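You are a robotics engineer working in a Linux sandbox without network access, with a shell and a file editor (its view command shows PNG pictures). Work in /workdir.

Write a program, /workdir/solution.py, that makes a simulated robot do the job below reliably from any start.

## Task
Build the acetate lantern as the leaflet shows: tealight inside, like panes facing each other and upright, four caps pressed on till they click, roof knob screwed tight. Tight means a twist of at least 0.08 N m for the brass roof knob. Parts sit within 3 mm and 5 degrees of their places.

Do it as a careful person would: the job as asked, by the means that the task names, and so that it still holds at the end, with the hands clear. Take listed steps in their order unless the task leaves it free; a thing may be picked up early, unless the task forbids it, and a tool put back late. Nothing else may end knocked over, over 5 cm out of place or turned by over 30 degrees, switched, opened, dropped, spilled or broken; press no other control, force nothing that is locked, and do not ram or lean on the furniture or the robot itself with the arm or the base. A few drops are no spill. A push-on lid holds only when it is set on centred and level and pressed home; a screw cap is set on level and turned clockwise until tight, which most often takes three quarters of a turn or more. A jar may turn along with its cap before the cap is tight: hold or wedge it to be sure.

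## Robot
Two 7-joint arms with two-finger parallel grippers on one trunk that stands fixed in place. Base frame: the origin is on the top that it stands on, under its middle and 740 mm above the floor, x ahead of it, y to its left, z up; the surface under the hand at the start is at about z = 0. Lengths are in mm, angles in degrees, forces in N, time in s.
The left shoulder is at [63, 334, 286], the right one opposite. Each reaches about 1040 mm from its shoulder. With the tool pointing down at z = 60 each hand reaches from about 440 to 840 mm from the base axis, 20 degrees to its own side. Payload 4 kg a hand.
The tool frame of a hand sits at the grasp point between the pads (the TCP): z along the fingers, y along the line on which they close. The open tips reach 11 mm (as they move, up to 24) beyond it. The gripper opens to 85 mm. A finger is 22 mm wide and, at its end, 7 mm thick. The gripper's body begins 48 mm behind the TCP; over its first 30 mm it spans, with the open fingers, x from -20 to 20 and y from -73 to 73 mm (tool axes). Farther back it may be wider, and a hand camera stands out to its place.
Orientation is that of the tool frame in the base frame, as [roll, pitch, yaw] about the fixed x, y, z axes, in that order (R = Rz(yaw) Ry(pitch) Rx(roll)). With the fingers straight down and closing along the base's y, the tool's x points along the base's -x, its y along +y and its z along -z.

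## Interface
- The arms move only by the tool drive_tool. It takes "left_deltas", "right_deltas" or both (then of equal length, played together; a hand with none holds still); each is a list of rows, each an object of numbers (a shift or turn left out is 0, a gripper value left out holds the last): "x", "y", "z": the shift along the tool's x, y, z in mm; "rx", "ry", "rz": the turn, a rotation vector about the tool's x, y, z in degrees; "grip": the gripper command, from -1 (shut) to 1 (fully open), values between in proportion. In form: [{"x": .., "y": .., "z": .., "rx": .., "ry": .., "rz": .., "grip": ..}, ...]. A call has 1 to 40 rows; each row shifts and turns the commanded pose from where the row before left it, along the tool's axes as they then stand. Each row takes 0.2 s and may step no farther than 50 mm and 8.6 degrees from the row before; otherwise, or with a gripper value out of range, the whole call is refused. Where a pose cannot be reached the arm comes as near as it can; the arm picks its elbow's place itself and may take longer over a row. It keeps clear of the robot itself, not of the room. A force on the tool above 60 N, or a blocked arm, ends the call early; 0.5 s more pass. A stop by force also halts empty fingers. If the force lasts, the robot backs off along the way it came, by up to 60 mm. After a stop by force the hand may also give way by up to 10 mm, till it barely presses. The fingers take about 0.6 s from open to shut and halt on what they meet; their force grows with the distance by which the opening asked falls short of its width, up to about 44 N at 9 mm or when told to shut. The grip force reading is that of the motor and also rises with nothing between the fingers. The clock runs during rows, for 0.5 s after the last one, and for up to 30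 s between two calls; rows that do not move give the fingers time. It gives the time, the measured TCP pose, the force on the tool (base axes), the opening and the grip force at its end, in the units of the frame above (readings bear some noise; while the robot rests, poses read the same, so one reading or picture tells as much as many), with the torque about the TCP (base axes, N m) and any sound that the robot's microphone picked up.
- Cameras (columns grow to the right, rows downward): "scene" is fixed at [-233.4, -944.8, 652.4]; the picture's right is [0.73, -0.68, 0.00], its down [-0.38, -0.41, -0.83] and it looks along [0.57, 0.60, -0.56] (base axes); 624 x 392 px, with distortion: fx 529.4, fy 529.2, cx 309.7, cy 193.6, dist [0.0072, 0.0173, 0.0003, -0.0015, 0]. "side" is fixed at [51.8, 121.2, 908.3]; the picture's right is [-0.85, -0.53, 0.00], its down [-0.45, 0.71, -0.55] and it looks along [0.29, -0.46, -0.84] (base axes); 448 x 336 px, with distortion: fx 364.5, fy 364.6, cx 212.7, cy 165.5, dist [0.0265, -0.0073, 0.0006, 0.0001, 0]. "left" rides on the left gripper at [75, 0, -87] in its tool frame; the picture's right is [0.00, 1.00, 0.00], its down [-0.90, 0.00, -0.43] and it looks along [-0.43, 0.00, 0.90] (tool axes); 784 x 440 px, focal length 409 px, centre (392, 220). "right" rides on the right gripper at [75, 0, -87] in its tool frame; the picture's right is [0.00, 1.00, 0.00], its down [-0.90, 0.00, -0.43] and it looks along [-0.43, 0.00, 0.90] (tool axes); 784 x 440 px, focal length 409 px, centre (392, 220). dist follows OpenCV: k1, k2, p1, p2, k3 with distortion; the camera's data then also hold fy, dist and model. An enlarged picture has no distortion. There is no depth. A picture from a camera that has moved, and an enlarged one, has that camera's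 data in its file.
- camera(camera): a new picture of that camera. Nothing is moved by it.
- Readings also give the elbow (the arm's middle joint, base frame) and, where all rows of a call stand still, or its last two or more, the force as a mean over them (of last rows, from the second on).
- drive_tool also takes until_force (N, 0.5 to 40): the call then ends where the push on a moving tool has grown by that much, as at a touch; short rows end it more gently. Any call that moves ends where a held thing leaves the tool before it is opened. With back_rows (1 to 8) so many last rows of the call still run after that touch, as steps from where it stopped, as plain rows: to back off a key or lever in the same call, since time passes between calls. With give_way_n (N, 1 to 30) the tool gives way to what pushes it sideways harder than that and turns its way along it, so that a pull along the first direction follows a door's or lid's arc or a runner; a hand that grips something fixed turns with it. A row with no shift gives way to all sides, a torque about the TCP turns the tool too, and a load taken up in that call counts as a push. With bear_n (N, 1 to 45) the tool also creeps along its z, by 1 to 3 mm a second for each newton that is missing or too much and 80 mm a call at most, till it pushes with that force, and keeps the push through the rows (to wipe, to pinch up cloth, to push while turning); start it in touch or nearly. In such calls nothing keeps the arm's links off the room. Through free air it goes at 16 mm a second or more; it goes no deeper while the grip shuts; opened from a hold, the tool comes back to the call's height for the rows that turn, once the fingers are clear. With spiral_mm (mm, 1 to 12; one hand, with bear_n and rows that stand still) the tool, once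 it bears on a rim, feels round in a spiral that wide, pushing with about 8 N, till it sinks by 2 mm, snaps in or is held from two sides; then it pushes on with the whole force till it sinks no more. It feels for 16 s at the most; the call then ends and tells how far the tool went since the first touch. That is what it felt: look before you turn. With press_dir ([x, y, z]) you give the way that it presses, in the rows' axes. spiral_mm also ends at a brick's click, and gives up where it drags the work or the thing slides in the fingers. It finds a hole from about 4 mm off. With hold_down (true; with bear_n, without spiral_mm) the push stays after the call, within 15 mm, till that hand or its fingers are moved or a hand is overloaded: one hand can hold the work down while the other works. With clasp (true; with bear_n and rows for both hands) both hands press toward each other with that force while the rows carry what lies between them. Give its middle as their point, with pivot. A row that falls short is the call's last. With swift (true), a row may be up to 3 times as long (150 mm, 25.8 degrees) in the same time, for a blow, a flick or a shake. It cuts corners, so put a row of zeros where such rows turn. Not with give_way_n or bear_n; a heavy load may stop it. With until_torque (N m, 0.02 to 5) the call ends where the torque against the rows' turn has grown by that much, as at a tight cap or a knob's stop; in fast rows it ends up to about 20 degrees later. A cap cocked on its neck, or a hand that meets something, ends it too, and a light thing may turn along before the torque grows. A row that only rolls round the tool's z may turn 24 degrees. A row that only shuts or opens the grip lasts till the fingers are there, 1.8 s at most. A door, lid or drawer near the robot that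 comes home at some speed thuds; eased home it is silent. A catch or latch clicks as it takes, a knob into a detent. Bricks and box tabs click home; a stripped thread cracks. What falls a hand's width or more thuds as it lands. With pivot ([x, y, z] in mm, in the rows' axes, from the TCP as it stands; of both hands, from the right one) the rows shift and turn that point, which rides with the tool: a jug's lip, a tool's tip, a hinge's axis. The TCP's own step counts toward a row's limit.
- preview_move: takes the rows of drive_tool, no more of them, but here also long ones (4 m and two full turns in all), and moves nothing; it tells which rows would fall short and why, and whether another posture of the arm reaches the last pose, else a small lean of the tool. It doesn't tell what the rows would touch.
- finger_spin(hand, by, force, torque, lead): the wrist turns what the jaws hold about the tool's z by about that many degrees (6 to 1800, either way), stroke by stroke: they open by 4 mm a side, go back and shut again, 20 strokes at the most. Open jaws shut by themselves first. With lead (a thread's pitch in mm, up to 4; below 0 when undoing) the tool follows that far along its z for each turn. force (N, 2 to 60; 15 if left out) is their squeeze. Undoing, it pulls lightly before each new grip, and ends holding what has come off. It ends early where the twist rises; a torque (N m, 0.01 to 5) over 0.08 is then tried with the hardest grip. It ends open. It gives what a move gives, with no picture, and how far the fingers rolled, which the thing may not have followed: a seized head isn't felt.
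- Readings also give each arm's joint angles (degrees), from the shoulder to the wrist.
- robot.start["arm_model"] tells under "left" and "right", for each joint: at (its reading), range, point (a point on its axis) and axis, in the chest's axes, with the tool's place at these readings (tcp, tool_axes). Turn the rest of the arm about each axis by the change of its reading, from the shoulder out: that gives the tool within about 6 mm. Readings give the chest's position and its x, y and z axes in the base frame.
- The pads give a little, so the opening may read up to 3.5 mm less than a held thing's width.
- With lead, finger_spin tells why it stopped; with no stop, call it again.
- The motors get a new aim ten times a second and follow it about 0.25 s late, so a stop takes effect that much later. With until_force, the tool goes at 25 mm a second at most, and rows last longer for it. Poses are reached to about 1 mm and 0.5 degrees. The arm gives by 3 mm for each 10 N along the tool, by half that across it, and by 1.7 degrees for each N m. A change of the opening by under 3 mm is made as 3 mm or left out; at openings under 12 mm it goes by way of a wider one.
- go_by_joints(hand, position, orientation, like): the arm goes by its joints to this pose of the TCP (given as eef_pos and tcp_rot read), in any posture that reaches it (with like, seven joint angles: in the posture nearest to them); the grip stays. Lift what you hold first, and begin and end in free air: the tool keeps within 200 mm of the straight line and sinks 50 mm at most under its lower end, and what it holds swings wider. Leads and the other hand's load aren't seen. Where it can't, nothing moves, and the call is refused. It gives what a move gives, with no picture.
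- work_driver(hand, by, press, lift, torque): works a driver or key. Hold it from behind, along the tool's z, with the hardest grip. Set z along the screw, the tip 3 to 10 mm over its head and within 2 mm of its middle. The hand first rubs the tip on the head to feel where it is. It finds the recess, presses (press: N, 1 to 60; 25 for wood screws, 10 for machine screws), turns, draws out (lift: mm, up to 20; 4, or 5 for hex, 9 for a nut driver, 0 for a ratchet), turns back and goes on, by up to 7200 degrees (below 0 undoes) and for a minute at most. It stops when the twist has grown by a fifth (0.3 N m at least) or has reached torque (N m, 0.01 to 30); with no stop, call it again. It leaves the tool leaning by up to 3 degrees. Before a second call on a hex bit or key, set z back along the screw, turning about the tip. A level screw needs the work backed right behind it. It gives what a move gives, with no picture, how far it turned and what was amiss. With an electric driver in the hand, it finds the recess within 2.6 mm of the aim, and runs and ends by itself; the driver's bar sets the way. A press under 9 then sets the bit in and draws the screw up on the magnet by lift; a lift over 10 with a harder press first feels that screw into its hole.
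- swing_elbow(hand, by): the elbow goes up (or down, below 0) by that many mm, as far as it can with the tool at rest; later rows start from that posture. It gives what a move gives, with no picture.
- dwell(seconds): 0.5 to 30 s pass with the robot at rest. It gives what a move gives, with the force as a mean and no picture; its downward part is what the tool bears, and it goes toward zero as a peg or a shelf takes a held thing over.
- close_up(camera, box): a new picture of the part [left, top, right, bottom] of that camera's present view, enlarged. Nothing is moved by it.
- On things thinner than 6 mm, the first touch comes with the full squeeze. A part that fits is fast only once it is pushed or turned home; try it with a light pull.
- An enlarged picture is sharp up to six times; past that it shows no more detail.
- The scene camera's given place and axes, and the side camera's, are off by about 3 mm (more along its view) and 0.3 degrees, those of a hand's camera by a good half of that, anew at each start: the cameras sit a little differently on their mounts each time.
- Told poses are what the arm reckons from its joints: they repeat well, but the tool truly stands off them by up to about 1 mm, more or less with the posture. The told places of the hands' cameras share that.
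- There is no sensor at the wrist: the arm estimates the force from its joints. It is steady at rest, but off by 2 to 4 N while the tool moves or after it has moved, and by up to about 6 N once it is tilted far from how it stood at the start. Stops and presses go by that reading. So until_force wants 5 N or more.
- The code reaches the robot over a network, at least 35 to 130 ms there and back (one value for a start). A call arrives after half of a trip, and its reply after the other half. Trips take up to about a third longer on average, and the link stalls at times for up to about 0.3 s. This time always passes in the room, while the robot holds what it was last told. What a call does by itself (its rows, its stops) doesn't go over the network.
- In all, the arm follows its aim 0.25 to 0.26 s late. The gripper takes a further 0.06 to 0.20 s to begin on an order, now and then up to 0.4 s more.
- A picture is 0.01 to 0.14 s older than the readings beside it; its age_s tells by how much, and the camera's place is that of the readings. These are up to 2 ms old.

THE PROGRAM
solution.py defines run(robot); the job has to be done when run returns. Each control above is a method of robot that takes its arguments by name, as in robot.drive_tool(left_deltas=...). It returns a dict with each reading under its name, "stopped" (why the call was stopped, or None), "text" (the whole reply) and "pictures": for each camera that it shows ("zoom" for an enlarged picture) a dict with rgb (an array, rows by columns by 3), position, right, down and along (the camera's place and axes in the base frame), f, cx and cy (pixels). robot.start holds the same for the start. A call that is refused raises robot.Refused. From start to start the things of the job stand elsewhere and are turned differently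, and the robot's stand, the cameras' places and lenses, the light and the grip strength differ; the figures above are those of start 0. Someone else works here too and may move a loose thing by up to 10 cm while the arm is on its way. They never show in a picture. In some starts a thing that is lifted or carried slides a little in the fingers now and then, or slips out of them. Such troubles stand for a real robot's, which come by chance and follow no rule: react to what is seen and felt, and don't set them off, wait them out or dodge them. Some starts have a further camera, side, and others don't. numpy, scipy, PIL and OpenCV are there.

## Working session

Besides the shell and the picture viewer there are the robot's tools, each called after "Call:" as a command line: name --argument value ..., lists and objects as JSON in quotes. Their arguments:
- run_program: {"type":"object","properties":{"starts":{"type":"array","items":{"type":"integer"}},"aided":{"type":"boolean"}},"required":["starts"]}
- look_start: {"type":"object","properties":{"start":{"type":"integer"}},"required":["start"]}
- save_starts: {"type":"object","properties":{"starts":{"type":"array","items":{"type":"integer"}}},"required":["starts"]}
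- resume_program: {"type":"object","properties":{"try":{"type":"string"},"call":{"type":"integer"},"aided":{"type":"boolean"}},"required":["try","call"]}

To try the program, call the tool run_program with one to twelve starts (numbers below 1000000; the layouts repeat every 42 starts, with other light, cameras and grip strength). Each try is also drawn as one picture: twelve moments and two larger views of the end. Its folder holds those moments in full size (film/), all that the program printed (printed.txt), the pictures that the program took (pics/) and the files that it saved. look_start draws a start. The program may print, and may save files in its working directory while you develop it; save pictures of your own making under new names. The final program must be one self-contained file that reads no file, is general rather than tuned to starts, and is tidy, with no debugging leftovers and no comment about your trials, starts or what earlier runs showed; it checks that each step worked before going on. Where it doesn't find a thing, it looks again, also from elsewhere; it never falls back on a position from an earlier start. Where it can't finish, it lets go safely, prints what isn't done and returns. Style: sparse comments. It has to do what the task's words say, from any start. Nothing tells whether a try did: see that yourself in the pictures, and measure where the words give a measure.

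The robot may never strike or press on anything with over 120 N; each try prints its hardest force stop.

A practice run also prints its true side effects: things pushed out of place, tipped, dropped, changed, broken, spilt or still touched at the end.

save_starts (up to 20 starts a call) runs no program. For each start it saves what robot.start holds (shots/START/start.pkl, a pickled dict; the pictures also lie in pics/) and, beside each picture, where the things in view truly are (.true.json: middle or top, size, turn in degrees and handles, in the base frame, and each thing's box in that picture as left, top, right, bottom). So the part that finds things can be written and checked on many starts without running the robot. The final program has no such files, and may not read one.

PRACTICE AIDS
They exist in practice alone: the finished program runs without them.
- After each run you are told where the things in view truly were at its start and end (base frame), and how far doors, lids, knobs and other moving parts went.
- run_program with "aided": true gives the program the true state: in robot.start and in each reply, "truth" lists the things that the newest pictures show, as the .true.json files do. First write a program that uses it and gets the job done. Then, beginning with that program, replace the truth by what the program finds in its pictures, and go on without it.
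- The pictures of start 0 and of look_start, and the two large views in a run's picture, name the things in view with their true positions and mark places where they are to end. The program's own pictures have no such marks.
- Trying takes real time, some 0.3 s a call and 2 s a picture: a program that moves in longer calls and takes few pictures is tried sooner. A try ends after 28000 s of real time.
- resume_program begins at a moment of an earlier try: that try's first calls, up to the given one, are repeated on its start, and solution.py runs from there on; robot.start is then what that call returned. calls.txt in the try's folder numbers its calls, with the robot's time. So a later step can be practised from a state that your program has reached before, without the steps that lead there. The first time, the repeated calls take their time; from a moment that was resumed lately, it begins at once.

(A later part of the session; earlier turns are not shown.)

```bash
cd /workdir; cat dev/a_geom.py dev/b_shapes.py
```

```text
"""Builds the acetate lantern: tealight, posts, panes, top frame, caps, roof and knob.

Lengths are in mm and angles in degrees; poses are 4 x 4 matrices in the base frame.
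"""
import collections
import contextlib
import functools
import itertools
import re

import cv2
import numpy as np
from scipy.optimize import linear_sum_assignment
from scipy.spatial.transform import Rotation

UP = np.array([0.0, 0.0, 1.0])


class Trouble(Exception):
    """A step went wrong; it may be tried again."""


# ---------------------------------------------------------------- geometry

def rigid(shift=(0, 0, 0), turn=(0, 0, 0)):
    pose = np.eye(4)
    pose[:3, :3] = Rotation.from_rotvec(turn, degrees=True).as_matrix()
    pose[:3, 3] = shift
    return pose


def upright(x, y, z=0.0, yaw=0.0):
    return rigid((x, y, z), (0, 0, yaw))


def tool_pose(point, yaw, lean=0.0):
    """Fingers down, the camera towards yaw; a positive lean lowers the camera's side."""
    return upright(*point, yaw) @ rigid(turn=(0, lean, 0)) @ rigid(turn=(180, 0, 0))


def levelled(pose, z=None):
    return upright(*pose[:2, 3], pose[2, 3] if z is None else z, yaw_of(pose))


def raised(pose, by):
    return shifted(pose, UP * by)


def at_height(pose, z):
    return raised(pose, z - pose[2, 3])


def shifted(pose, by):
    return rigid(by) @ pose


def inverse(pose):
    return np.linalg.inv(pose)


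def carry(pose, points):
    return np.asarray(points, float) @ pose[:3, :3].T + pose[:3, 3]


def turn_of(pose):
    return Rotation.from_matrix(pose[:3, :3]).as_rotvec(degrees=True)


def yaw_of(pose):
    return np.degrees(np.arctan2(pose[1, 0], pose[0, 0]))


def lean_of(pose):
    return -np.degrees(np.arcsin(pose[2, 0]))


def tilt_of(pose):
    return np.degrees(np.arccos(min(1.0, abs(pose[2, 2]))))


def wrap(angle, period=360.0):
    return (angle + period / 2) % period - period / 2


def norm(vector):
    return np.linalg.norm(vector, axis=-1)


def apart(a, b):
    """Level distance between two poses."""
    return norm(a[:2, 3] - b[:2, 3])


def blend(a, b, share):
    return shifted(a @ rigid(turn=turn_of(inverse(a) @ b) * share), (b - a)[:3, 3] * share)


def between(a, b, step=45.0, turn=8.0):
    """Evenly spaced poses that lead from a to b."""
    count = max(1, int(np.ceil(max(norm((b - a)[:3, 3]) / step, norm(turn_of(inverse(a) @ b)) / turn))))
    return [blend(a, b, i / count) for i in range(1, count + 1)]


# ---------------------------------------------------------------- shapes

class Solid:
    """A convex body, given as a stack of polygons."""

    def __init__(self, rings):
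        rings = np.array(rings, float)
        levels, sides = rings.shape[:2]
        ahead = np.roll(rings, -1, axis=1)
        walls = np.cross(ahead[:-1] - rings[:-1], rings[1:] - rings[:-1]).reshape(-1, 3)
        self.normals = np.vstack([walls / norm(walls)[:, None], -UP, UP])
        self.offsets = (self.normals * np.vstack([rings[:-1].reshape(-1, 3), rings[0, 0], rings[-1, 0]])).sum(1)
        wall = np.arange(len(walls)).reshape(levels - 1, sides)
        below = np.vstack([np.full(sides, len(walls)), wall])
        above = np.vstack([wall, np.full(sides, len(walls) + 1)])
        self.edges = np.vstack([np.stack([rings, ahead], 2).reshape(-1, 2, 3),
                                np.stack([rings[:-1], rings[1:]], 2).reshape(-1, 2, 3)])
        self.faces = np.c_[np.r_[below.ravel(), wall.ravel()], np.r_[above.ravel(), np.roll(wall, 1, 1).ravel()]]
        self.sharp = (self.normals[self.faces[:, 0]] * self.normals[self.faces[:, 1]]).sum(1) < 0.5
        self.corners = rings.reshape(-1, 3)

    def outline(self, eye):
        facing = (self.normals @ eye > self.offsets)[self.faces]
        return self.edges[(facing[:, 0] != facing[:, 1]) | (self.sharp & facing[:, 0])]

    def distance(self, points):
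        return (points @ self.normals.T - self.offsets).max(-1)

    def hides(self, points, eye, margin):
        near = points @ self.normals.T - self.offsets - margin
        far = self.normals @ eye - self.offsets - margin
        cut = near / np.where(near == far, 1e-9, near - far)
        enter = np.where(near > 0, np.where(far > 0, 2.0, cut), 0.0).max(1)
        leave = np.where((near <= 0) & (far > 0), cut, 1.0).min(1)
        return enter < leave

    def skin(self, spacing):
        """Points along the edges."""
        points = np.vstack([np.linspace(a, b, int(norm(b - a) / spacing) + 2) for a, b in self.edges])
        return points[np.unique(np.round(points * 2 / spacing), axis=0, return_index=True)[1]]


def rectangle(xs, ys, z):
    (x0, x1), (y0, y1) = sorted(xs), sorted(ys)
    return [(x0, y0, z), (x1, y0, z), (x1, y1, z), (x0, y1, z)]


def square(half, z, x=0.0, y=0.0):
    return rectangle((x - half, x + half), (y - half, y + half), z)


def circle(radius, z, x=0.0, y=0.0, sides=24):
    angles = np.linspace(0, 2 * np.pi, sides, endpoint=False)
    return np.c_[x + radius * np.cos(angles), y + radius * np.sin(angles), np.full(sides, z)]


def box(xs, ys, zs):
    return Solid([rectangle(xs, ys, z) for z in sorted(zs)])


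def prism(*profile):
    return Solid([square(half, z) for half, z in profile])


def turned(*profile, sides=24):
    return Solid([circle(radius, z, sides=sides) for radius, z in profile])


def loop(polygon):
    polygon = np.array(polygon, float)
    return np.stack([polygon, np.roll(polygon, -1, 0)], 1)


def quarters(points):
    return [carry(upright(0, 0, 0, yaw), points) for yaw in (0, 90, 180, 270)]


class Shape:
    """Solids that fill a part, with the edges by which a camera knows it."""

    def __init__(self, name, solids, marks=(), drawn=None, painted=None, colour=None, symmetry=None, hold=None,
                 falls=()):
        self.name, self.solids, self.colour, self.symmetry, self.hold = name, solids, colour, symmetry, hold
        self.drawn = solids if drawn is None else drawn
        self.falls = falls          # the tilts at which it can lie
        self.marks = np.vstack([np.zeros((0, 2, 3)), *marks])
        self.corners = np.vstack([solid.corners for solid in solids])
        self.skin = np.vstack([solid.skin(8.0) for solid in solids])
        self.height = self.corners[:, 2].max()
        self.radius = norm(self.corners[:, :2]).max()
        samples = np.random.default_rng(0).uniform(self.corners.min(0), self.corners.max(0), (500, 3))
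        self.core = samples[np.min([solid.distance(samples) for solid in painted or solids], axis=0) < 0][:200]

    def lying(self, tilt):
        """The pose in which it lies at that tilt on z = 0, with its waist over the origin."""
        pose = rigid(turn=(0, tilt, 0)) @ upright(0, 0, -self.hold.waist)
        return raised(pose, -carry(pose, self.corners)[:, 2].min())

    def outline(self, eye):
        return np.vstack([self.marks] + [solid.outline(eye) for solid in self.drawn])


# how a part is gripped: its width there, the opening for the way down, the height of the finger tips,
# the height at which it is gripped when it has fallen over, and how far the grip is from its axis
Hold = collections.namedtuple("Hold", "width opening tips waist offset", defaults=[0.0, 0.0])


class Thing:
    def __init__(self, shape, pose):
        self.shape, self.pose = shape, pose

    @property
    def place(self):
        return self.pose[:3, 3]

    @property
    def middle(self):
        return carry(self.pose, UP * self.shape.height / 2)

    @property
    def corners(self):
        return carry(self.pose, self.shape.corners)

    @property
    def fallen(self):
        return bool(self.pose[2, 2] < 0.9)

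    def distance(self, points):
        local = carry(inverse(self.pose), points)
        return np.min([solid.distance(local) for solid in self.shape.solids], axis=0)

    def hides(self, points, eye, margin):
        back = inverse(self.pose)
        local, eye = carry(back, points), carry(back, eye)
        return np.any([solid.hides(local, eye, margin) for solid in self.shape.solids], axis=0)


PITCH = 48.0            # posts and panes stand this far from the lantern's middle
DECK = 25.0             # top of the base
SOCKET = 12.0           # depth of a post's socket
POST_LENGTH = 114.0     # without its pin
EAVES = DECK - SOCKET + POST_LENGTH
CORNERS = np.array(quarters((PITCH, PITCH, 0)))

BASE = Shape("base", [prism((67.8, 5), (67.8, DECK)), turned((22.3, DECK), (22.3, 32.3))],
             [loop(circle(19.8, 32.3))] + [loop(square(9.7, DECK, x, y)) for x, y, _ in CORNERS],
             colour="brown", symmetry=90, hold=Hold(44.6, 58, 26.5))
TEALIGHT = Shape("tealight", [turned((18, 0), (19, 1), (19, 18.8), (18, 20)),
                              turned((3.2, 20), (4.6, 24.5), (3.2, 31), (0.7, 36), sides=12)],
                 colour="white", hold=Hold(38, 52, 9.5, 10), falls=(90, 140))
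POST = Shape("post", [prism((8.95, 0), (8.95, POST_LENGTH)), turned((3.92, POST_LENGTH), (3.92, 125), sides=16),
                      turned((2.6, 125), (2.6, 131.5), (1.6, 133), sides=16)],
             quarters([((8.95, y, SOCKET), (8.95, y, POST_LENGTH)) for y in (-1.55, 1.55)]
                      + [((8.95, y, POST_LENGTH), (5, y, POST_LENGTH)) for y in (-1.55, 1.55)]),
             colour="brown", symmetry=90, hold=Hold(18, 32, 78, 85), falls=(90,))
PANE_BARS = [((-42.25, 42.25), zs) for zs in ((0, 11), (90, 101))] + [((31.3 * s, 42.25 * s), (0, 101)) for s in (-1, 1)]
PANES = {colour: Shape(colour + " pane", [box((-42.25, 42.25), (-0.95, 0.95), (0, 101))],
                       [loop([(x, y, z) for x, z in ((-31.3, 11), (31.3, 11), (31.3, 90), (-31.3, 90))])
                        for y in (-0.95, 0.95)],
                       painted=[box(xs, (-0.95, 0.95), zs) for xs, zs in PANE_BARS],
                       colour=colour, symmetry=180, hold=Hold(2, 20, 68)) for colour in ("green", "red")}
FRAME = Shape("top frame", [box((-64, 64), (33, 64), (0, 10)), box((-64, 64), (-64, -33), (0, 10)),
                            box((33, 64), (-64, 64), (0, 10)), box((-64, -33), (-64, 64), (0, 10))],
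              [loop(square(33, z)) for z in (0, 10)] + [loop(circle(5, 10, x, y, 12)) for x, y, _ in CORNERS],
              drawn=[prism((64, 0), (64, 10))], colour="brown", symmetry=90, hold=Hold(31, 45, 1.5, offset=48.5))
CAP = Shape("cap", [turned((8.5, 0.3), (8.5, 10), (7.7, 13), (5.3, 15.6), (2, 17))],
            [loop(circle(4, 0.3, sides=12))], colour="gold", hold=Hold(17, 29, 2, 7), falls=(90, 125, 160))
ROOF = Shape("roof", [prism((37, 7), (37, 10), (11, 34)), prism((32, 0), (32, 7)), prism((9.7, 34), (9.7, 49.8)),
                      turned((3, 49.8), (3, 59.8), (2.2, 60.6), sides=12)],
             quarters([((37, 37, 10), (11, 11, 34)), ((37, -37, 10), (37, 37, 10))]),
             colour="copper", symmetry=90, hold=Hold(20, 33, 36, 8.5), falls=(124,))
KNOB = Shape("knob", [turned((12.8, 0.3), (12.8, 16.3), (6.5, 20)),
                      turned((6.5, 20), (7.3, 24), (6.3, 26), (2, 30), sides=16)],
             [loop(circle(3.3, 0.3, sides=12))], colour="gold", hold=Hold(25.2, 39, 3, 9), falls=(90, 125))
POST_RACK = Shape("post rack", [box((-91.6, 91.6), (-21.8, 21.8), (0, 21.7))], colour="pine", symmetry=180)
PANE_RACK = Shape("pane rack", [box((-89.8, 89.8), (-50.9, 50.9), (0, 20))], colour="pine", symmetry=180)
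TOPS = {BASE: DECK, FRAME: 10.0, POST_RACK: 21.7, PANE_RACK: 20.0}
RACKS = {POST_RACK: ([POST], [upright(x, 0, 6) for x in (-69, -23, 23, 69)]),
         PANE_RACK: (list(PANES.values()), [upright(x, 0, 5, 90) for x in (-72, -24, 24, 72)])}
ARM_BASE = Shape("arm base", [turned((58, 0), (58, 340), sides=12)])
POLE = Shape("pole", [Solid([circle(24, z, 26 - 0.26 * z, sides=8) for z in (100, 700)]),
                      box((-130, 76), (-27, 27), (85, 106)), turned((51, 0), (51, 42), (42, 58), sides=12),
                      turned((28, 58), (28, 85), sides=8)])
WALL = Shape("wall", [box((735, 900), (-900, 900), (0, 900))])


def leaflet(y0, y1):
    half = (y1 - y0) / 2
    return Thing(Shape("leaflet", [Solid([rectangle((x, 120), (-half, half), z) for x, z in ((-60, 0), (72, 280))])]),
                 upright(600, y0 + half))


# the hand camera in the tool frame: columns are the picture's right, its down and the view
MOUNT = rigid((75.0, 0.0, -86.75)) @ rigid(turn=(0, 0, 90)) @ rigid(turn=(-25.5, 0, 0))
FOCAL, PICTURE = 409.2, np.array([784.0, 440.0])
PAD_EDGES = np.array([((9.07, 43.3, 11), (9.07, 49, 11)), ((7, 42.6, 11.57), (-7, 42.6, 11.57)),
                      ((-10.84, 42.6, 6), (-10.84, 42.6, -24)), ((11, 44.1, 8), (11, 44.1, -25)),
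                      ((11, 49.2, 8), (11, 49.2, -25)), ((11, 45, -25.8), (11, 49, -25.8))])
OPEN_PADS = Shape("pads", [box((-1, 1), (-1, 1), (-90, -88))], [PAD_EDGES, PAD_EDGES * [1, -1, 1]], drawn=[])


def finger_tip(opening):
    """How far the finger tips reach beyond the TCP."""
    return np.sqrt(57.15 ** 2 - (opening / 2 - 5.4) ** 2) - 32.9


@functools.lru_cache(maxsize=None)
def fingers(opening):
    half, tip = opening / 2, finger_tip(opening)
    solids = []
    for side in (-1, 1):
        def span(inner, outer):
            return side * inner, side * outer
        solids += [box((-11, 11), span(half, half + 7), (tip - 38, tip)),
                   box((-9, 9), span(half + 7, half + 13), (tip - 38, tip - 6)),
                   Solid([rectangle((-20, 20), span(4, max(67, half + 31)), -72),
                          rectangle((-19, 19), span(half, half + 33), tip - 45)]),
                   box((-18, 18), span(half, half + 16), (tip - 45, tip - 37))]
    return Shape("fingers", solids)


@functools.lru_cache(maxsize=None)
def hand(opening):
    return Shape("hand", fingers(opening).solids + [
        box((-20, 20), (-67, 67), (-88, -66)), box((-20, 20), (-20, 20), (-66, -48)),
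        turned((39, -142), (39, -88), sides=8), turned((48, -340), (48, -142), sides=8),
        box((-58, -30), (-16, 16), (-122, -85)), box((68, 104), (-16, 16), (-116, -78)),
        box((40, 83), (-49, 49), (-176, -134))])
```

```bash
cd /workdir; cat dev/c_vision.py
```

```text
# ---------------------------------------------------------------- fitting shapes to pictures

class View:
    """A hand camera's picture, with the tool's pose at that moment."""

    def __init__(self, picture, tool, mount, opening, grey=None, load=None):
        self.rgb, self.grey = picture["rgb"], grey
        self.smooth = cv2.GaussianBlur(self.rgb.astype(np.float32), (0, 0), 0.7)
        self.f, self.centre = picture["f"], np.array([picture["cx"], picture["cy"]]) - 0.5
        self.size = np.array(self.rgb.shape[1::-1])
        self.tool, self.opening = tool, opening
        self.fingers = Thing(fingers(round(opening)), tool)
        self.nearby = [self.fingers] + ([Thing(load.shape, load.pose)] if load else [])
        self.camera = self.tool @ mount
        self.eye = self.camera[:3, 3]

    def depth(self, points):
        return (points - self.eye) @ self.camera[:3, 2]

    def project(self, points):
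        local = (np.asarray(points, float) - self.eye) @ self.camera[:3, :3]
        return self.centre + self.f * local[..., :2] / np.maximum(local[..., 2:], 1e-3)

    def inside(self, pixels, margin=0):
        return ((pixels >= margin) & (pixels <= self.size - 1 - margin)).all(-1)

    def ground(self, pixels, height):
        """Where the rays through pixels meet a level plane."""
        flat = (np.asarray(pixels, float) - self.centre) / self.f
        rays = flat @ self.camera[:3, :2].T + self.camera[:3, 2]
        return self.eye + rays * (height - self.eye[2]) / np.minimum(rays[..., 2:], -1e-3)

    def sample(self, image, pixels):
        return cv2.remap(image, pixels.astype(np.float32), None, cv2.INTER_LINEAR, borderMode=cv2.BORDER_REPLICATE)

    def clear(self, points, others, margin=1.0):
        """Which points are in the picture and behind nothing."""
        seen = self.inside(self.project(points), 3)
        for thing in others:
            if seen.any() and np.ptp(np.clip(self.project(carry(thing.pose, thing.shape.corners)), 0, self.size),
                                     axis=0).all():
                seen[seen] = ~thing.hides(points[seen], self.eye, margin)
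        return seen


BLANK = {"rgb": np.zeros((110, 196, 3), np.uint8), "f": FOCAL / 4, "cx": 98, "cy": 55}


def edge_points(thing, view, others):
    """Points on the thing's edges that the view should show, and the edges' directions, in the thing's frame."""
    eye = carry(inverse(thing.pose), view.eye)
    edges = thing.shape.outline(eye)
    ends = view.project(carry(thing.pose, edges))
    lengths = np.minimum(norm(ends[:, 1] - ends[:, 0]), 1500)
    lengths /= np.clip(lengths.sum() / 50, 2, 5)
    marks = np.arange(0.5, lengths.sum())
    which = np.searchsorted(np.cumsum(lengths), marks)
    share = (np.cumsum(lengths)[which] - marks) / lengths[which]
    along = edges[which, 1] - edges[which, 0]
    points = edges[which, 0] + along * share[:, None]
    world = carry(thing.pose, points)
    seen = view.clear(world, others)
    seen[seen] = ~thing.hides(world[seen], view.eye, -0.05)
    return points[seen], along[seen] / norm(along[seen])[:, None]


def edge_profiles(thing, view, others, frame, span):
    """For each expected edge point: the contrast and the rise in brightness across it, how it moves (px) with
    shifts along and turns about the frame's axes, and how far (px) it may be off."""
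    points, along = edge_points(thing, view, others)
    if not len(points):
        return np.zeros((0, 2 * span + 1)), np.zeros((0, 2 * span + 1)), np.zeros((0, 6)), np.zeros(0)
    points, along = carry(thing.pose, points), along @ thing.pose[:3, :3].T
    pixels = view.project(points)
    tangent = view.project(points + 0.1 * along) - pixels
    tangent /= norm(tangent)[:, None] + 1e-12
    normal = tangent[:, ::-1] * [1, -1]
    axes = frame[:3, :3].T
    moves = list(axes) + [np.cross(np.radians(axis), points - frame[:3, 3]) for axis in axes]
    slopes = np.stack([((view.project(points + 0.01 * move) - pixels) * normal).sum(1) * 100 for move in moves], 1)
    line = pixels[:, None] + normal[:, None] * np.arange(-span - 1, span + 2)[:, None]
    colours = np.mean([view.sample(view.smooth, line + tangent[:, None] * k) for k in (-2, 0, 2)], axis=0)
    light = colours.sum(-1) + 1
    return (norm(colours[:, 2:] - colours[:, :-2]), (light[:, 2:] - light[:, :-2]) / (light[:, 2:] + light[:, :-2]),
            slopes, np.hypot(0.4, 0.12 * view.f / view.depth(points)))


def fit(group, views, doubt, search=None, others=(), frame=None, nearby=None):
    """Moves a group of things as one until their edges lie on the views' edges; returns the share that was found.

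    doubt: how far each of x, y, z and the turns about them may be off, in frame (the first thing's if left out).
    search: {index: range} of those that are scanned first.
    nearby: how many of the fingers and their load hide the group (both if left out).
    """
    doubt, total = np.r_[doubt, 0.7] + 1e-4, np.zeros(7)     # the last is how far bright spreads into dark (px)
    blockers = list(dict.fromkeys([*group, *others]))
    pivot = np.eye(4) if frame is None else inverse(group[0].pose) @ frame

    def gather(span):
        parts = [edge_profiles(thing, view, view.nearby[:nearby] + [t for t in blockers if t is not thing],
                               group[0].pose @ pivot, span) for view in views for thing in group]
        return [np.concatenate(arrays) for arrays in zip(*parts)]

    def nudge(change):
        axes = group[0].pose @ pivot
        move = axes @ rigid(change[:3], change[3:6]) @ inverse(axes)
        for thing in group:
            thing.pose = move @ thing.pose

    if search:
        slopes = gather(1)[2]
        if len(slopes) < 12:
            return 0.0
        rates = np.percentile(np.abs(slopes), 90, axis=0)
        span = int(min(90, norm(np.array([rates[i] * reach for i, reach in search.items()])) + 3))
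        contrast, _, slopes, _ = gather(span)
        axes = [np.linspace(-search[i], search[i], 2 * int(min(15, search[i] * rates[i] / 1.5 + 1)) + 1)
                if i in search else [0.0] for i in range(6)]
        coarse = max(rates[i] * (axes[i][1] - axes[i][0]) for i in search)
        grid = np.stack(np.meshgrid(*axes), -1).reshape(-1, 6).astype(np.float32)
        merit = cv2.dilate((contrast / (contrast + 12)).astype(np.float32), np.ones((1, int(coarse / 2) * 2 + 1)))
        merit = cv2.GaussianBlur(merit, (5, 1), 1.0)
        scores = np.zeros(len(grid))
        for k in range(0, len(slopes), max(1, len(slopes) // 300)):
            scores += merit[k, np.clip(grid @ slopes[k].astype(np.float32) + span + 0.5, 0, 2 * span).astype(int)]
        total[:6] = grid[np.argmax(scores * (1 - 0.002 * ((grid / doubt[:6]) ** 2).sum(1)))]
        nudge(total)

    share = 0.0
    for width in (3.0, 1.6, 1.0):
        contrast, rise, slopes, error = gather(7)
        if len(slopes) < 12:
            return 0.0
        left, middle, right = contrast[:, :-2], contrast[:, 1:-1], contrast[:, 2:]
        peak = (middle > left) & (middle >= right) & (middle > 5)
        offsets = np.arange(-6, 7) + peak * 0.5 * (left - right) / np.minimum(left - 2 * middle + right, -1e-6)
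        strength, rows = peak * middle / (middle + 15), np.arange(len(slopes))
        change = np.zeros(7)
        for _ in range(6):
            near = strength * np.exp(-0.5 * ((offsets - (slopes @ change[:6])[:, None]) / width) ** 2)
            best, weights = near.argmax(1), near.max(1)
            share = float((weights > 0.15).mean())
            # points along one edge err alike, so together they count for no more than a few dozen
            weights *= min(1, 40 / (weights.sum() + 1e-9)) / error ** 2
            design = np.c_[slopes, rise[rows, best + 1]]
            change = np.linalg.solve(design.T @ (design * weights[:, None]) + np.diag(doubt ** -2),
                                     design.T @ (weights * offsets[rows, best]) - total / doubt ** 2)
        total[:6] += change[:6]
        nudge(change)
    return share
```

```bash
cd /workdir; cat dev/c2_find.py dev/d_arm.py
```

```text
# ---------------------------------------------------------------- finding things on the table

CELL = 2.0
CHART = np.stack(np.meshgrid(np.arange(-40, 630, CELL), np.arange(-900, 760, CELL), [0.0]), -1)[:, :, 0]
FAR_SIDE = 575.0
# against the table's grey: the range of a colour's hue (degrees) and of its strength
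COLOURS = {"brown": (18, 47, 0.2, 0.66), "pine": (47, 64, 0.24, 0.55), "gold": (63, 88, 0.42, 9),
           "copper": (42, 62, 0.62, 9), "red": (-25, 28, 0.22, 9), "green": (82, 180, 0.12, 9)}


def cell_of(points):
    return np.clip(np.round((points - CHART[0, 0])[..., 1::-1] / CELL), 0, np.array(CHART.shape[:2]) - 1).astype(int)


def grey_of(views):
    """The logarithm of the table's colour in one camera."""
    level = np.log(np.vstack([view.smooth[::4, ::4].reshape(-1, 3) for view in views]) + 4)
    level = level[np.ptp(level, axis=1) < 0.18]
    light = level.mean(1)
    return np.median(level[abs(light - np.percentile(light, 70)) < 0.15], axis=0)


def colours_of(view):
    """A mask for each colour, and one of the bare table."""
    level = np.log(view.smooth + 4) - view.grey
    warm, yellow, light = level[..., 0] - level[..., 1], level[..., 1] - level[..., 2], level.mean(-1)
    hue, strength = np.degrees(np.arctan2(yellow, warm)), np.hypot(warm, yellow)
    masks = {name: (a <= hue) & (hue < b) & (c <= strength) & (strength < d) for name, (a, b, c, d) in COLOURS.items()}
    small = cv2.resize(np.clip(light * 100 + 150, 0, 255).astype(np.uint8), None, fx=160 / view.f, fy=160 / view.f)
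    backing = cv2.resize(cv2.medianBlur(small, 33), light.shape[::-1]) / 100 - 1.5
    masks["white"] = (strength < 0.2) & (light > -0.25) & (light + 2 * np.clip(warm, 0, 0.04) > backing + 0.14)
    busy = cv2.morphologyEx(light, cv2.MORPH_GRADIENT, np.ones((3, 3))) > 0.1
    masks["bare"] = (strength < 0.075) & (light > -0.5) & ~busy
    return masks


def silhouette(view, things):
    mask = np.zeros(view.size[::-1], np.uint8)
    for thing in things:
        for solid in thing.shape.solids:
            points = carry(thing.pose, solid.corners)
            points = points[view.depth(points) > 12]
            if len(points) > 2:
                cv2.fillConvexPoly(mask, cv2.convexHull(np.round(view.project(points) * 8).astype(np.int32)), 1, shift=3)
    return mask


def agreement(thing, views, others=(), nearby=None):
    """The share of a thing that shows in its colour, less that share of a band round it."""
    others = [other for other in others if other is not thing]
    points, sums = carry(thing.pose, thing.shape.core), np.zeros(3)
    for view in views:
        seen = view.clear(points, view.nearby[:nearby] + others, 0)
        if seen.any():
            colour, body = colours_of(view)[thing.shape.colour], silhouette(view, [thing])
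            width = int(4 * view.f / max(view.depth(thing.middle), 60)) * 2 + 1
            alike = silhouette(view, [view.fingers] + [t for t in others if t.shape.colour == thing.shape.colour])
            band = cv2.dilate(body, np.ones((width, width))) > body + alike
            columns, rows = np.round(view.project(points[seen])).astype(int).T
            sums += colour[rows, columns].sum(), seen.sum(), colour[band].sum() * seen.sum() / (band.sum() + 20)
    return (sums[0] - sums[2]) / (sums[1] + 5)


def footing(thing):
    """An upright frame under a thing's waist, turned as the thing is."""
    if not thing.fallen:
        return levelled(thing.pose)
    waist, axis = carry(thing.pose, UP * thing.shape.hold.waist), thing.pose[:3, 2]
    return upright(*waist[:2], thing.corners[:, 2].min(), np.degrees(np.arctan2(axis[1], axis[0])))


def floor_under(point, things):
    """The height of the highest flat top that is under a point."""
    heights = [thing.place[2] + TOPS[thing.shape] for thing in things if thing.shape in TOPS and not thing.fallen
               and thing.distance(np.r_[point[:2], thing.place[2] + TOPS[thing.shape] - 1]) < 0]
    return max([0.0] + heights)


class Chart:
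    """Several views, merged into maps of the table."""

    def __init__(self, views):
        self.views, self.known = views, []
        self.cover([])

    def cover(self, things, colour=None):
        """Leaves out what these and the things before them hide, or only those of one colour."""
        self.known += things
        covers = [thing for thing in self.known if colour is None or thing.shape.colour in (colour, None)]
        self.open = [silhouette(view, view.nearby + covers) == 0 for view in self.views]
        self.layers = {}

    def layer(self, colour, z):
        """For each cell at that height: how many views show the colour, and how many show the cell."""
        if (colour, z) not in self.layers:
            self.layers[colour, z] = np.zeros((*CHART.shape[:2], 2), np.float32)
            for view, seen in zip(self.views, self.open):
                plane = np.array([[view.f, 0, view.centre[0]], [0, view.f, view.centre[1]], [0, 0, 1]])
                plane = plane @ view.camera[:3, :3].T @ np.c_[CELL * np.eye(3, 2), CHART[0, 0] + UP * z - view.eye]
                image = np.dstack([colours_of(view)[colour] & seen, seen]).astype(np.float32)
                self.layers[colour, z] += cv2.warpPerspective(image, plane, CHART.shape[1::-1],
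                                                              flags=cv2.INTER_LINEAR | cv2.WARP_INVERSE_MAP)
        return self.layers[colour, z]

    def candidates(self, shape, rest, count):
        """The likeliest poses of a shape that rests as given, anywhere on the chart and turned any way."""
        corners = carry(rest, shape.corners)
        low, high = corners[:, 2].min(), corners[:, 2].max()
        levels = max(1, min(3, int((high - low) / 12)))
        heights = np.round(low + (high - low) * (np.arange(levels) + 0.6) / (levels + 0.1))
        reach = int(norm(corners[:, :2]).max() / CELL) + 4
        patch = CHART[:2 * reach + 1, :2 * reach + 1] - CHART[reach, reach]
        period = 360 if rest[2, 2] < 0.9 else shape.symmetry or 1
        best, best_yaw = np.zeros(CHART.shape[:2]), np.zeros(CHART.shape[:2])
        for yaw in np.arange(0, period, np.clip(200 / reach, 4, 30)):
            thing, score = Thing(shape, upright(0, 0, 0, yaw) @ rest), 0
            bodies = np.float32([thing.distance(patch + UP * z) < 0 for z in heights])
            for z, body in zip(heights, bodies):
                band = cv2.dilate(body, np.ones((7, 7))) - cv2.dilate(body, np.ones((3, 3)))
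                inner, outer = (cv2.filter2D(self.layer(shape.colour, z), -1, mask / (mask.sum() + 1e-6))
                                for mask in (body, band))
                score += body.sum() / bodies.sum() * (inner[..., 0] / (inner[..., 1] + 0.3)
                                                      - 0.7 * outer[..., 0] / (outer[..., 1] + 0.3))
            best_yaw[score > best] = yaw
            best = np.maximum(best, score)
        best[CHART[..., 0] > FAR_SIDE] = 0
        for _ in range(count):
            cell = np.unravel_index(best.argmax(), best.shape)
            if best[cell] > 0.2:
                yield Thing(shape, upright(*CHART[cell], best_yaw[cell]) @ rest)
                best[norm(CHART - CHART[cell]) < reach * CELL * 0.7] = 0

    def prove(self, thing):
        """Fits a candidate to the views; tells how well edges and colour bear it out."""
        start, trials = thing.pose, []
        for reach in (2, 7):
            thing.pose = start
            turn = reach * bool(thing.shape.symmetry or thing.fallen)
            share = fit([thing], self.views, (reach, reach, 0, 0, 0, turn), {0: reach, 1: reach, 5: turn}, self.known,
                        footing(thing))
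            trials.append((min(share, agreement(thing, self.views, self.known) + 0.3), thing.pose))
        merit, thing.pose = max(trials, key=lambda trial: trial[0])
        thing.proof = merit, agreement(thing, self.views, self.known) #dbg
        return merit

    def pick(self, wanted, candidates, spurned=(), least=0.55):
        """Takes the best proven candidates that stand apart, as many of each shape as are still wanted."""
        def merit(thing):
            doubts = sum(other.shape is thing.shape and norm(other.middle - thing.middle) < 12 for other in spurned)
            return self.prove(thing) - 0.15 * doubts

        found = []
        for score, thing in sorted(((merit(thing), thing) for thing in candidates), key=lambda entry: -entry[0]):
            crowded = any(min(other.distance(thing.middle), thing.distance(other.middle)) < 3 for other in found)
            log("   cand", thing.shape.name, ps(thing.pose), np.array(thing.proof), score, crowded) #dbg
            if score > least and wanted[thing.shape] > 0 and not crowded:
                wanted[thing.shape] -= 1
                found.append(thing)
        self.cover(found)
        return found

    def search(self, wanted, shapes, spurned=()):
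        """Things that stand on the table."""
        return self.pick(wanted, [thing for shape in shapes if wanted[shape] > 0
                                  for thing in self.candidates(shape, np.eye(4), wanted[shape] + 4)], spurned)

    def strays(self, wanted, shape, spurned):
        """Things of a shape that have fallen over or landed on something."""
        self.cover([], shape.colour)
        floors = {0.0} | {round(t.place[2] + TOPS[t.shape]) for t in self.known if t.shape in (BASE, FRAME)}
        candidates = []
        for floor, rest in itertools.product(floors, [np.eye(4), *map(shape.lying, shape.falls)]):
            for thing in self.candidates(shape, raised(rest, floor), wanted[shape] + 3):
                under = floor_under(thing.middle, self.known)
                if abs(under - floor) < 13 and all(other.distance(thing.middle + UP * (under - floor)) > 0 for other in self.known):
                    candidates.append(Thing(shape, raised(thing.pose, under - floor)))
        return self.pick(wanted, candidates, spurned)

    def leaflets(self):
        """Boards that lean back, wherever the table's far side is not bare."""
        counts = self.layer("bare", 0)[:, CHART[0, :, 0] > 530]
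        busy = (counts[..., 0] < 0.5 * counts[..., 1]).sum(1) > 2
        busy |= (counts[..., 1] > 0.5).mean(1) < 0.3
        busy = cv2.morphologyEx(np.pad(busy, 1).astype(np.uint8), cv2.MORPH_CLOSE, np.ones((15, 1))).ravel()
        ends = CHART[0, 0, 1] + CELL * np.flatnonzero(np.diff(np.r_[0, busy[1:-1], 0])).reshape(-1, 2)
        return [leaflet(*ys) for ys in ends if np.ptp(ys) > 60]

    def racked(self, wanted, rack, spurned):
        """The posts or panes that stand in a rack."""
        self.known.remove(rack)
        shapes, slots = RACKS[rack.shape]
        found = self.pick(wanted, [Thing(shape, rack.pose @ slot) for shape in shapes for slot in slots], spurned, 0.38)
        self.cover([rack])
        return found

    def clutter(self):
        """The cells at which neither the table nor a known thing shows."""
        counts = self.layer("bare", 0)
        unknown = counts[..., 0] < 0.4 * counts[..., 1] + 0.1
        for thing in self.known:
            unknown &= norm((CHART - thing.middle)[..., :2]) > (thing.shape.radius + 8) * bool(thing.shape.colour)
        return unknown


# ---------------------------------------------------------------- arms

def least_width(shape):
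    """The fingers read less than this only when they do not hold the part."""
    return max(shape.hold.width - 4.5, 0.7)


class Arm:
    """One arm: its reach, its commanded pose, its moves and its camera."""

    def __init__(self, robot, name):
        self.robot, self.name = robot, name
        model = robot.start["arm_model"][name]
        points = np.array(model["point"]) + robot.start["chest position"]
        self.shoulder = np.array([*points[0][:2], points[1][2]])
        self.upper, self.fore = norm(points[3] - points[1]), norm(points[5] - points[3])
        self.reach_of_hand = norm(np.array(model["tcp"]) - model["point"][5])
        self.sense = -np.sign(model["axis"][0][2])
        self.outward = np.sign(self.shoulder[1])
        self.load, self.held = None, None       # what the fingers hold, and its pose in the tool's frame
        self.parked, self.clicked, self.opening = False, False, 85
        self.read(robot.start)
        self.aim, self.mount, self.grey = self.pose, MOUNT, None
        self.calibrate(robot.start["pictures"][name])

    def read(self, reply):
        self.reply = reply
        self.pose = rigid(reply[self.name + "_eef_pos"])
        self.pose[:3, :3] = Rotation.from_euler("xyz", reply[self.name + "_tcp_rot"], degrees=True).as_matrix()
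        self.width = reply[self.name + "_width"]
        self.joints = reply[self.name + "_joint angles"]
        self.force = np.array(reply[self.name + "_ft_force"]) #dbg
        self.clicked |= bool(re.search("heard:.*(snap|click)", reply["text"]))
        for m in re.findall("heard:.*", reply["text"]): log("HEARD", m, "t", reply["t"]) #dbg
        if self.load:
            self.load.pose = self.pose @ self.held
        return reply

    def calibrate(self, picture):
        """Finds how the camera sits on its mount from the open fingers' edges."""
        pads = Thing(OPEN_PADS, self.pose)
        if fit([pads], [View(picture, self.pose, MOUNT, self.width)], (1.5, 1.5, 2.5, 0.2, 0.2, 0.2), {0: 4, 1: 4, 2: 6},
               frame=self.pose @ rigid(MOUNT[:3, 3]), nearby=0) > 0.7:
            self.mount = inverse(pads.pose) @ self.pose @ MOUNT

    def look(self, points=None):
        """A picture from the hand's camera, enlarged round the points if any are given."""
        self.read(self.robot.dwell(seconds=0.5))
        picture = None
        if points is not None:
            local = carry(inverse(self.pose @ self.mount), points)
            pixels = np.clip(PICTURE / 2 + FOCAL * local[:, :2] / np.maximum(local[:, 2:], 1), 0, PICTURE)
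            size = PICTURE * max(0.2, ((np.ptp(pixels, axis=0) + 24) / PICTURE).max())
            if size[0] < 0.9 * PICTURE[0]:
                corner = np.clip((pixels.min(0) + pixels.max(0) - size) / 2, 0, PICTURE - size)
                reply = self.robot.close_up(camera=self.name, box=[int(v) for v in (*corner, *(corner + size))])
                picture = reply["pictures"]["zoom"]
        picture = picture or self.robot.camera(camera=self.name)["pictures"][self.name]
        return View(picture, self.pose, self.mount, self.width, self.grey, self.load)

    def posture(self, pose):
        """Joint angles with the elbow straight up, or None beyond the arm's length."""
        wrist = pose[:3, 3] - self.reach_of_hand * pose[:3, 2] - self.shoulder
        span = norm(wrist)
        if not self.upper - self.fore < span < self.upper + self.fore:
            return None
        elbow = np.arccos((span ** 2 - self.upper ** 2 - self.fore ** 2) / (2 * self.upper * self.fore))
        pitch = np.arccos(wrist[2] / span) - np.arcsin(self.fore * np.sin(elbow) / span)
        heading = np.arctan2(wrist[1], wrist[0])
        m = Rotation.from_euler("ZY", [heading, pitch + elbow]).as_matrix().T @ pose[:3, :3]
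        return np.degrees([-heading, pitch, 0, elbow, -np.arctan2(m[1, 2], m[0, 2]),
                           np.arccos(np.clip(m[2, 2], -1, 1)), np.arctan2(-m[2, 1], m[2, 0])])

    def slack(self, pose):
        """Degrees left to the nearest end of a joint's comfortable range; below 0 if out of reach."""
        q = self.posture(pose)
        if q is None:
            return -90.0
        return min(142 - q[3], q[3] - 24, 110 - q[5], q[5] - 14, 152 - abs(q[6]), 135 - abs(q[0]))

    def around(self, heading, radius, height, lean=0.0):
        angle = np.radians(heading)
        return tool_pose((*(self.shoulder[:2] + radius * np.array([np.cos(angle), np.sin(angle)])), height),
                         heading, lean)

    def lookout(self, heading):
        """A pose from which the camera looks straight down on the table."""
        return self.around(heading, 325, 410, -22)

    def rows(self, poses, opening=None):
        rows, before = [], self.aim
        for pose in poses:
            step = inverse(before) @ pose
            rows.append(dict(zip(("x", "y", "z", "rx", "ry", "rz"), map(float, [*step[:3, 3], *turn_of(step)]))))
            before = pose
        if opening is not None:
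            rows[0]["grip"] = float(np.clip(opening / 42.5 - 1, -1, 1))
        return rows

    def drive(self, poses, opening=None, **options):
        """Plays the poses as rows; tells why it stopped, or None."""
        self.parked, self.opening = False, self.opening if opening is None else opening
        for first in range(0, len(poses), 40):
            batch = poses[first:first + 40]
            reply = self.read(self.robot.drive_tool(**{self.name + "_deltas": self.rows(batch, opening)}, **options))
            stopped = reply["stopped"] or ("out of reach" if "out of reach" in reply["text"] else None)
            if stopped == "out of reach": log("SHORT", re.findall(".*out of reach.*", reply["text"]), np.array(self.joints)) #dbg
            if stopped and "row's line" in stopped:
                way = batch[-1][:3, 3] - self.aim[:3, 3]
                way /= norm(way) + 1e-9
                self.aim = shifted(batch[-1], way * (way @ (self.pose[:3, 3] - batch[-1][:3, 3])))
            elif stopped:
                log("STOP", stopped) #dbg
                self.aim = self.pose
            else:
                self.aim = batch[-1]
            if self.load and ("left the tool" in (stopped or "") or self.width < least_width(self.load.shape)):
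                log("SLIP", self.load.shape.name, self.load.place, "t", reply["t"], "width", self.width) #dbg
                name, self.load = self.load.shape.name, None
                raise Trouble(f"the {name} slipped out of the {self.name} hand")
            if stopped:
                return stopped
        return None

    def settle(self, share):
        """Rows add up small errors, so in free air the aim is drawn towards the measured pose."""
        if norm((self.pose - self.aim)[:3, 3]) > 3: log("MISS", self.name, ps(inverse(self.aim) @ self.pose), np.array(self.joints)) #dbg
        self.aim = blend(self.aim, self.pose, share)

    def follow(self, poses, opening=None):
        """Moves through free air."""
        far = norm((poses[-1] - self.aim)[:3, 3]) > 120
        if stopped := self.drive(poses, opening):
            raise Trouble(f"the {self.name} arm did not get there: {stopped}")
        self.settle(0.8 if far else 0.45)

    def move(self, pose, opening=None, step=45.0):
        self.follow(between(self.aim, pose, step), opening)

    def feel(self, pose, force, step=5.0):
        """Moves until it touches something; tells whether it did."""
        return self.drive(between(self.aim, pose, step), until_force=force) is not None

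    def correct(self, pose):
        """Takes out what the arm stands off a pose."""
        self.settle(0.8)
        self.move(pose)

    def ease(self):
        """Takes back the push that is left after a touch."""
        if self.pose[2, 3] > self.aim[2, 3] + 0.8:
            self.drive(between(self.aim, at_height(self.aim, self.pose[2, 3] - 0.4)))

    def grip(self, opening):
        self.drive([self.aim], opening)
        return self.width

    def jump(self, pose):
        """Goes to a pose by the joints and so takes up the elbow-up posture."""
        like = self.posture(pose) * [self.sense, 1, 1, 1, self.sense, 1, self.sense]
        angles = Rotation.from_matrix(pose[:3, :3]).as_euler("xyz", degrees=True)
        self.read(self.robot.go_by_joints(hand=self.name, position=pose[:3, 3].tolist(),
                                          orientation=angles.tolist(), like=like.tolist()))
        self.aim = self.pose

    def straighten(self):
        """Takes back the elbow's drift, which would bring the shoulder's joints to their stops."""
        if abs(self.joints[2]) > 25:
            was = self.joints[2] #dbg
            self.read(self.robot.swing_elbow(hand=self.name, by=300))
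            if abs(self.joints[2]) > 45: log("elbow", was, np.array(self.joints)) #dbg
        if abs(self.joints[2]) > 65 and self.aim[2, 3] > 370 and self.slack(self.aim) > 0:
            with contextlib.suppress(self.robot.Refused):
                self.jump(self.aim)

    def eased(self, pose):
        """The nearest pose with the hand upright and the arm half bent."""
        offset = pose[:2, 3] - self.shoulder[:2]
        place = self.shoulder[:2] + offset * np.clip(norm(offset), 380, 460) / norm(offset)
        return tool_pose((*place, pose[2, 3]), yaw_of(pose))

    def arc(self, start, end):
        """Poses that swing round the shoulder from start to end without passing the wrist's stop."""
        def polar(pose):
            offset = pose[:2, 3] - self.shoulder[:2]
            heading = np.degrees(np.arctan2(offset[1], offset[0]))
            roll = (self.posture(pose) if self.posture(pose) is not None else np.zeros(7))[6]
            twist = wrap(heading - yaw_of(pose) - roll) + roll
            return np.array([heading, norm(offset), pose[2, 3], twist, lean_of(pose)])

        def place(heading, radius, height, twist, lean):
            return tool_pose(self.around(heading, radius, height)[:3, 3], heading - twist, lean)

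        a, b = polar(start), polar(end)
        for count in range(1, 99):
            poses = [start] + [place(*(a + (b - a) * i / count)) for i in range(1, count)] + [end]
            if abs(b[3] - a[3]) < 30 * count and all(len(between(p, q)) == 1 for p, q in zip(poses, poses[1:])):
                return poses[1:]
        raise Trouble("no way round the shoulder")
```

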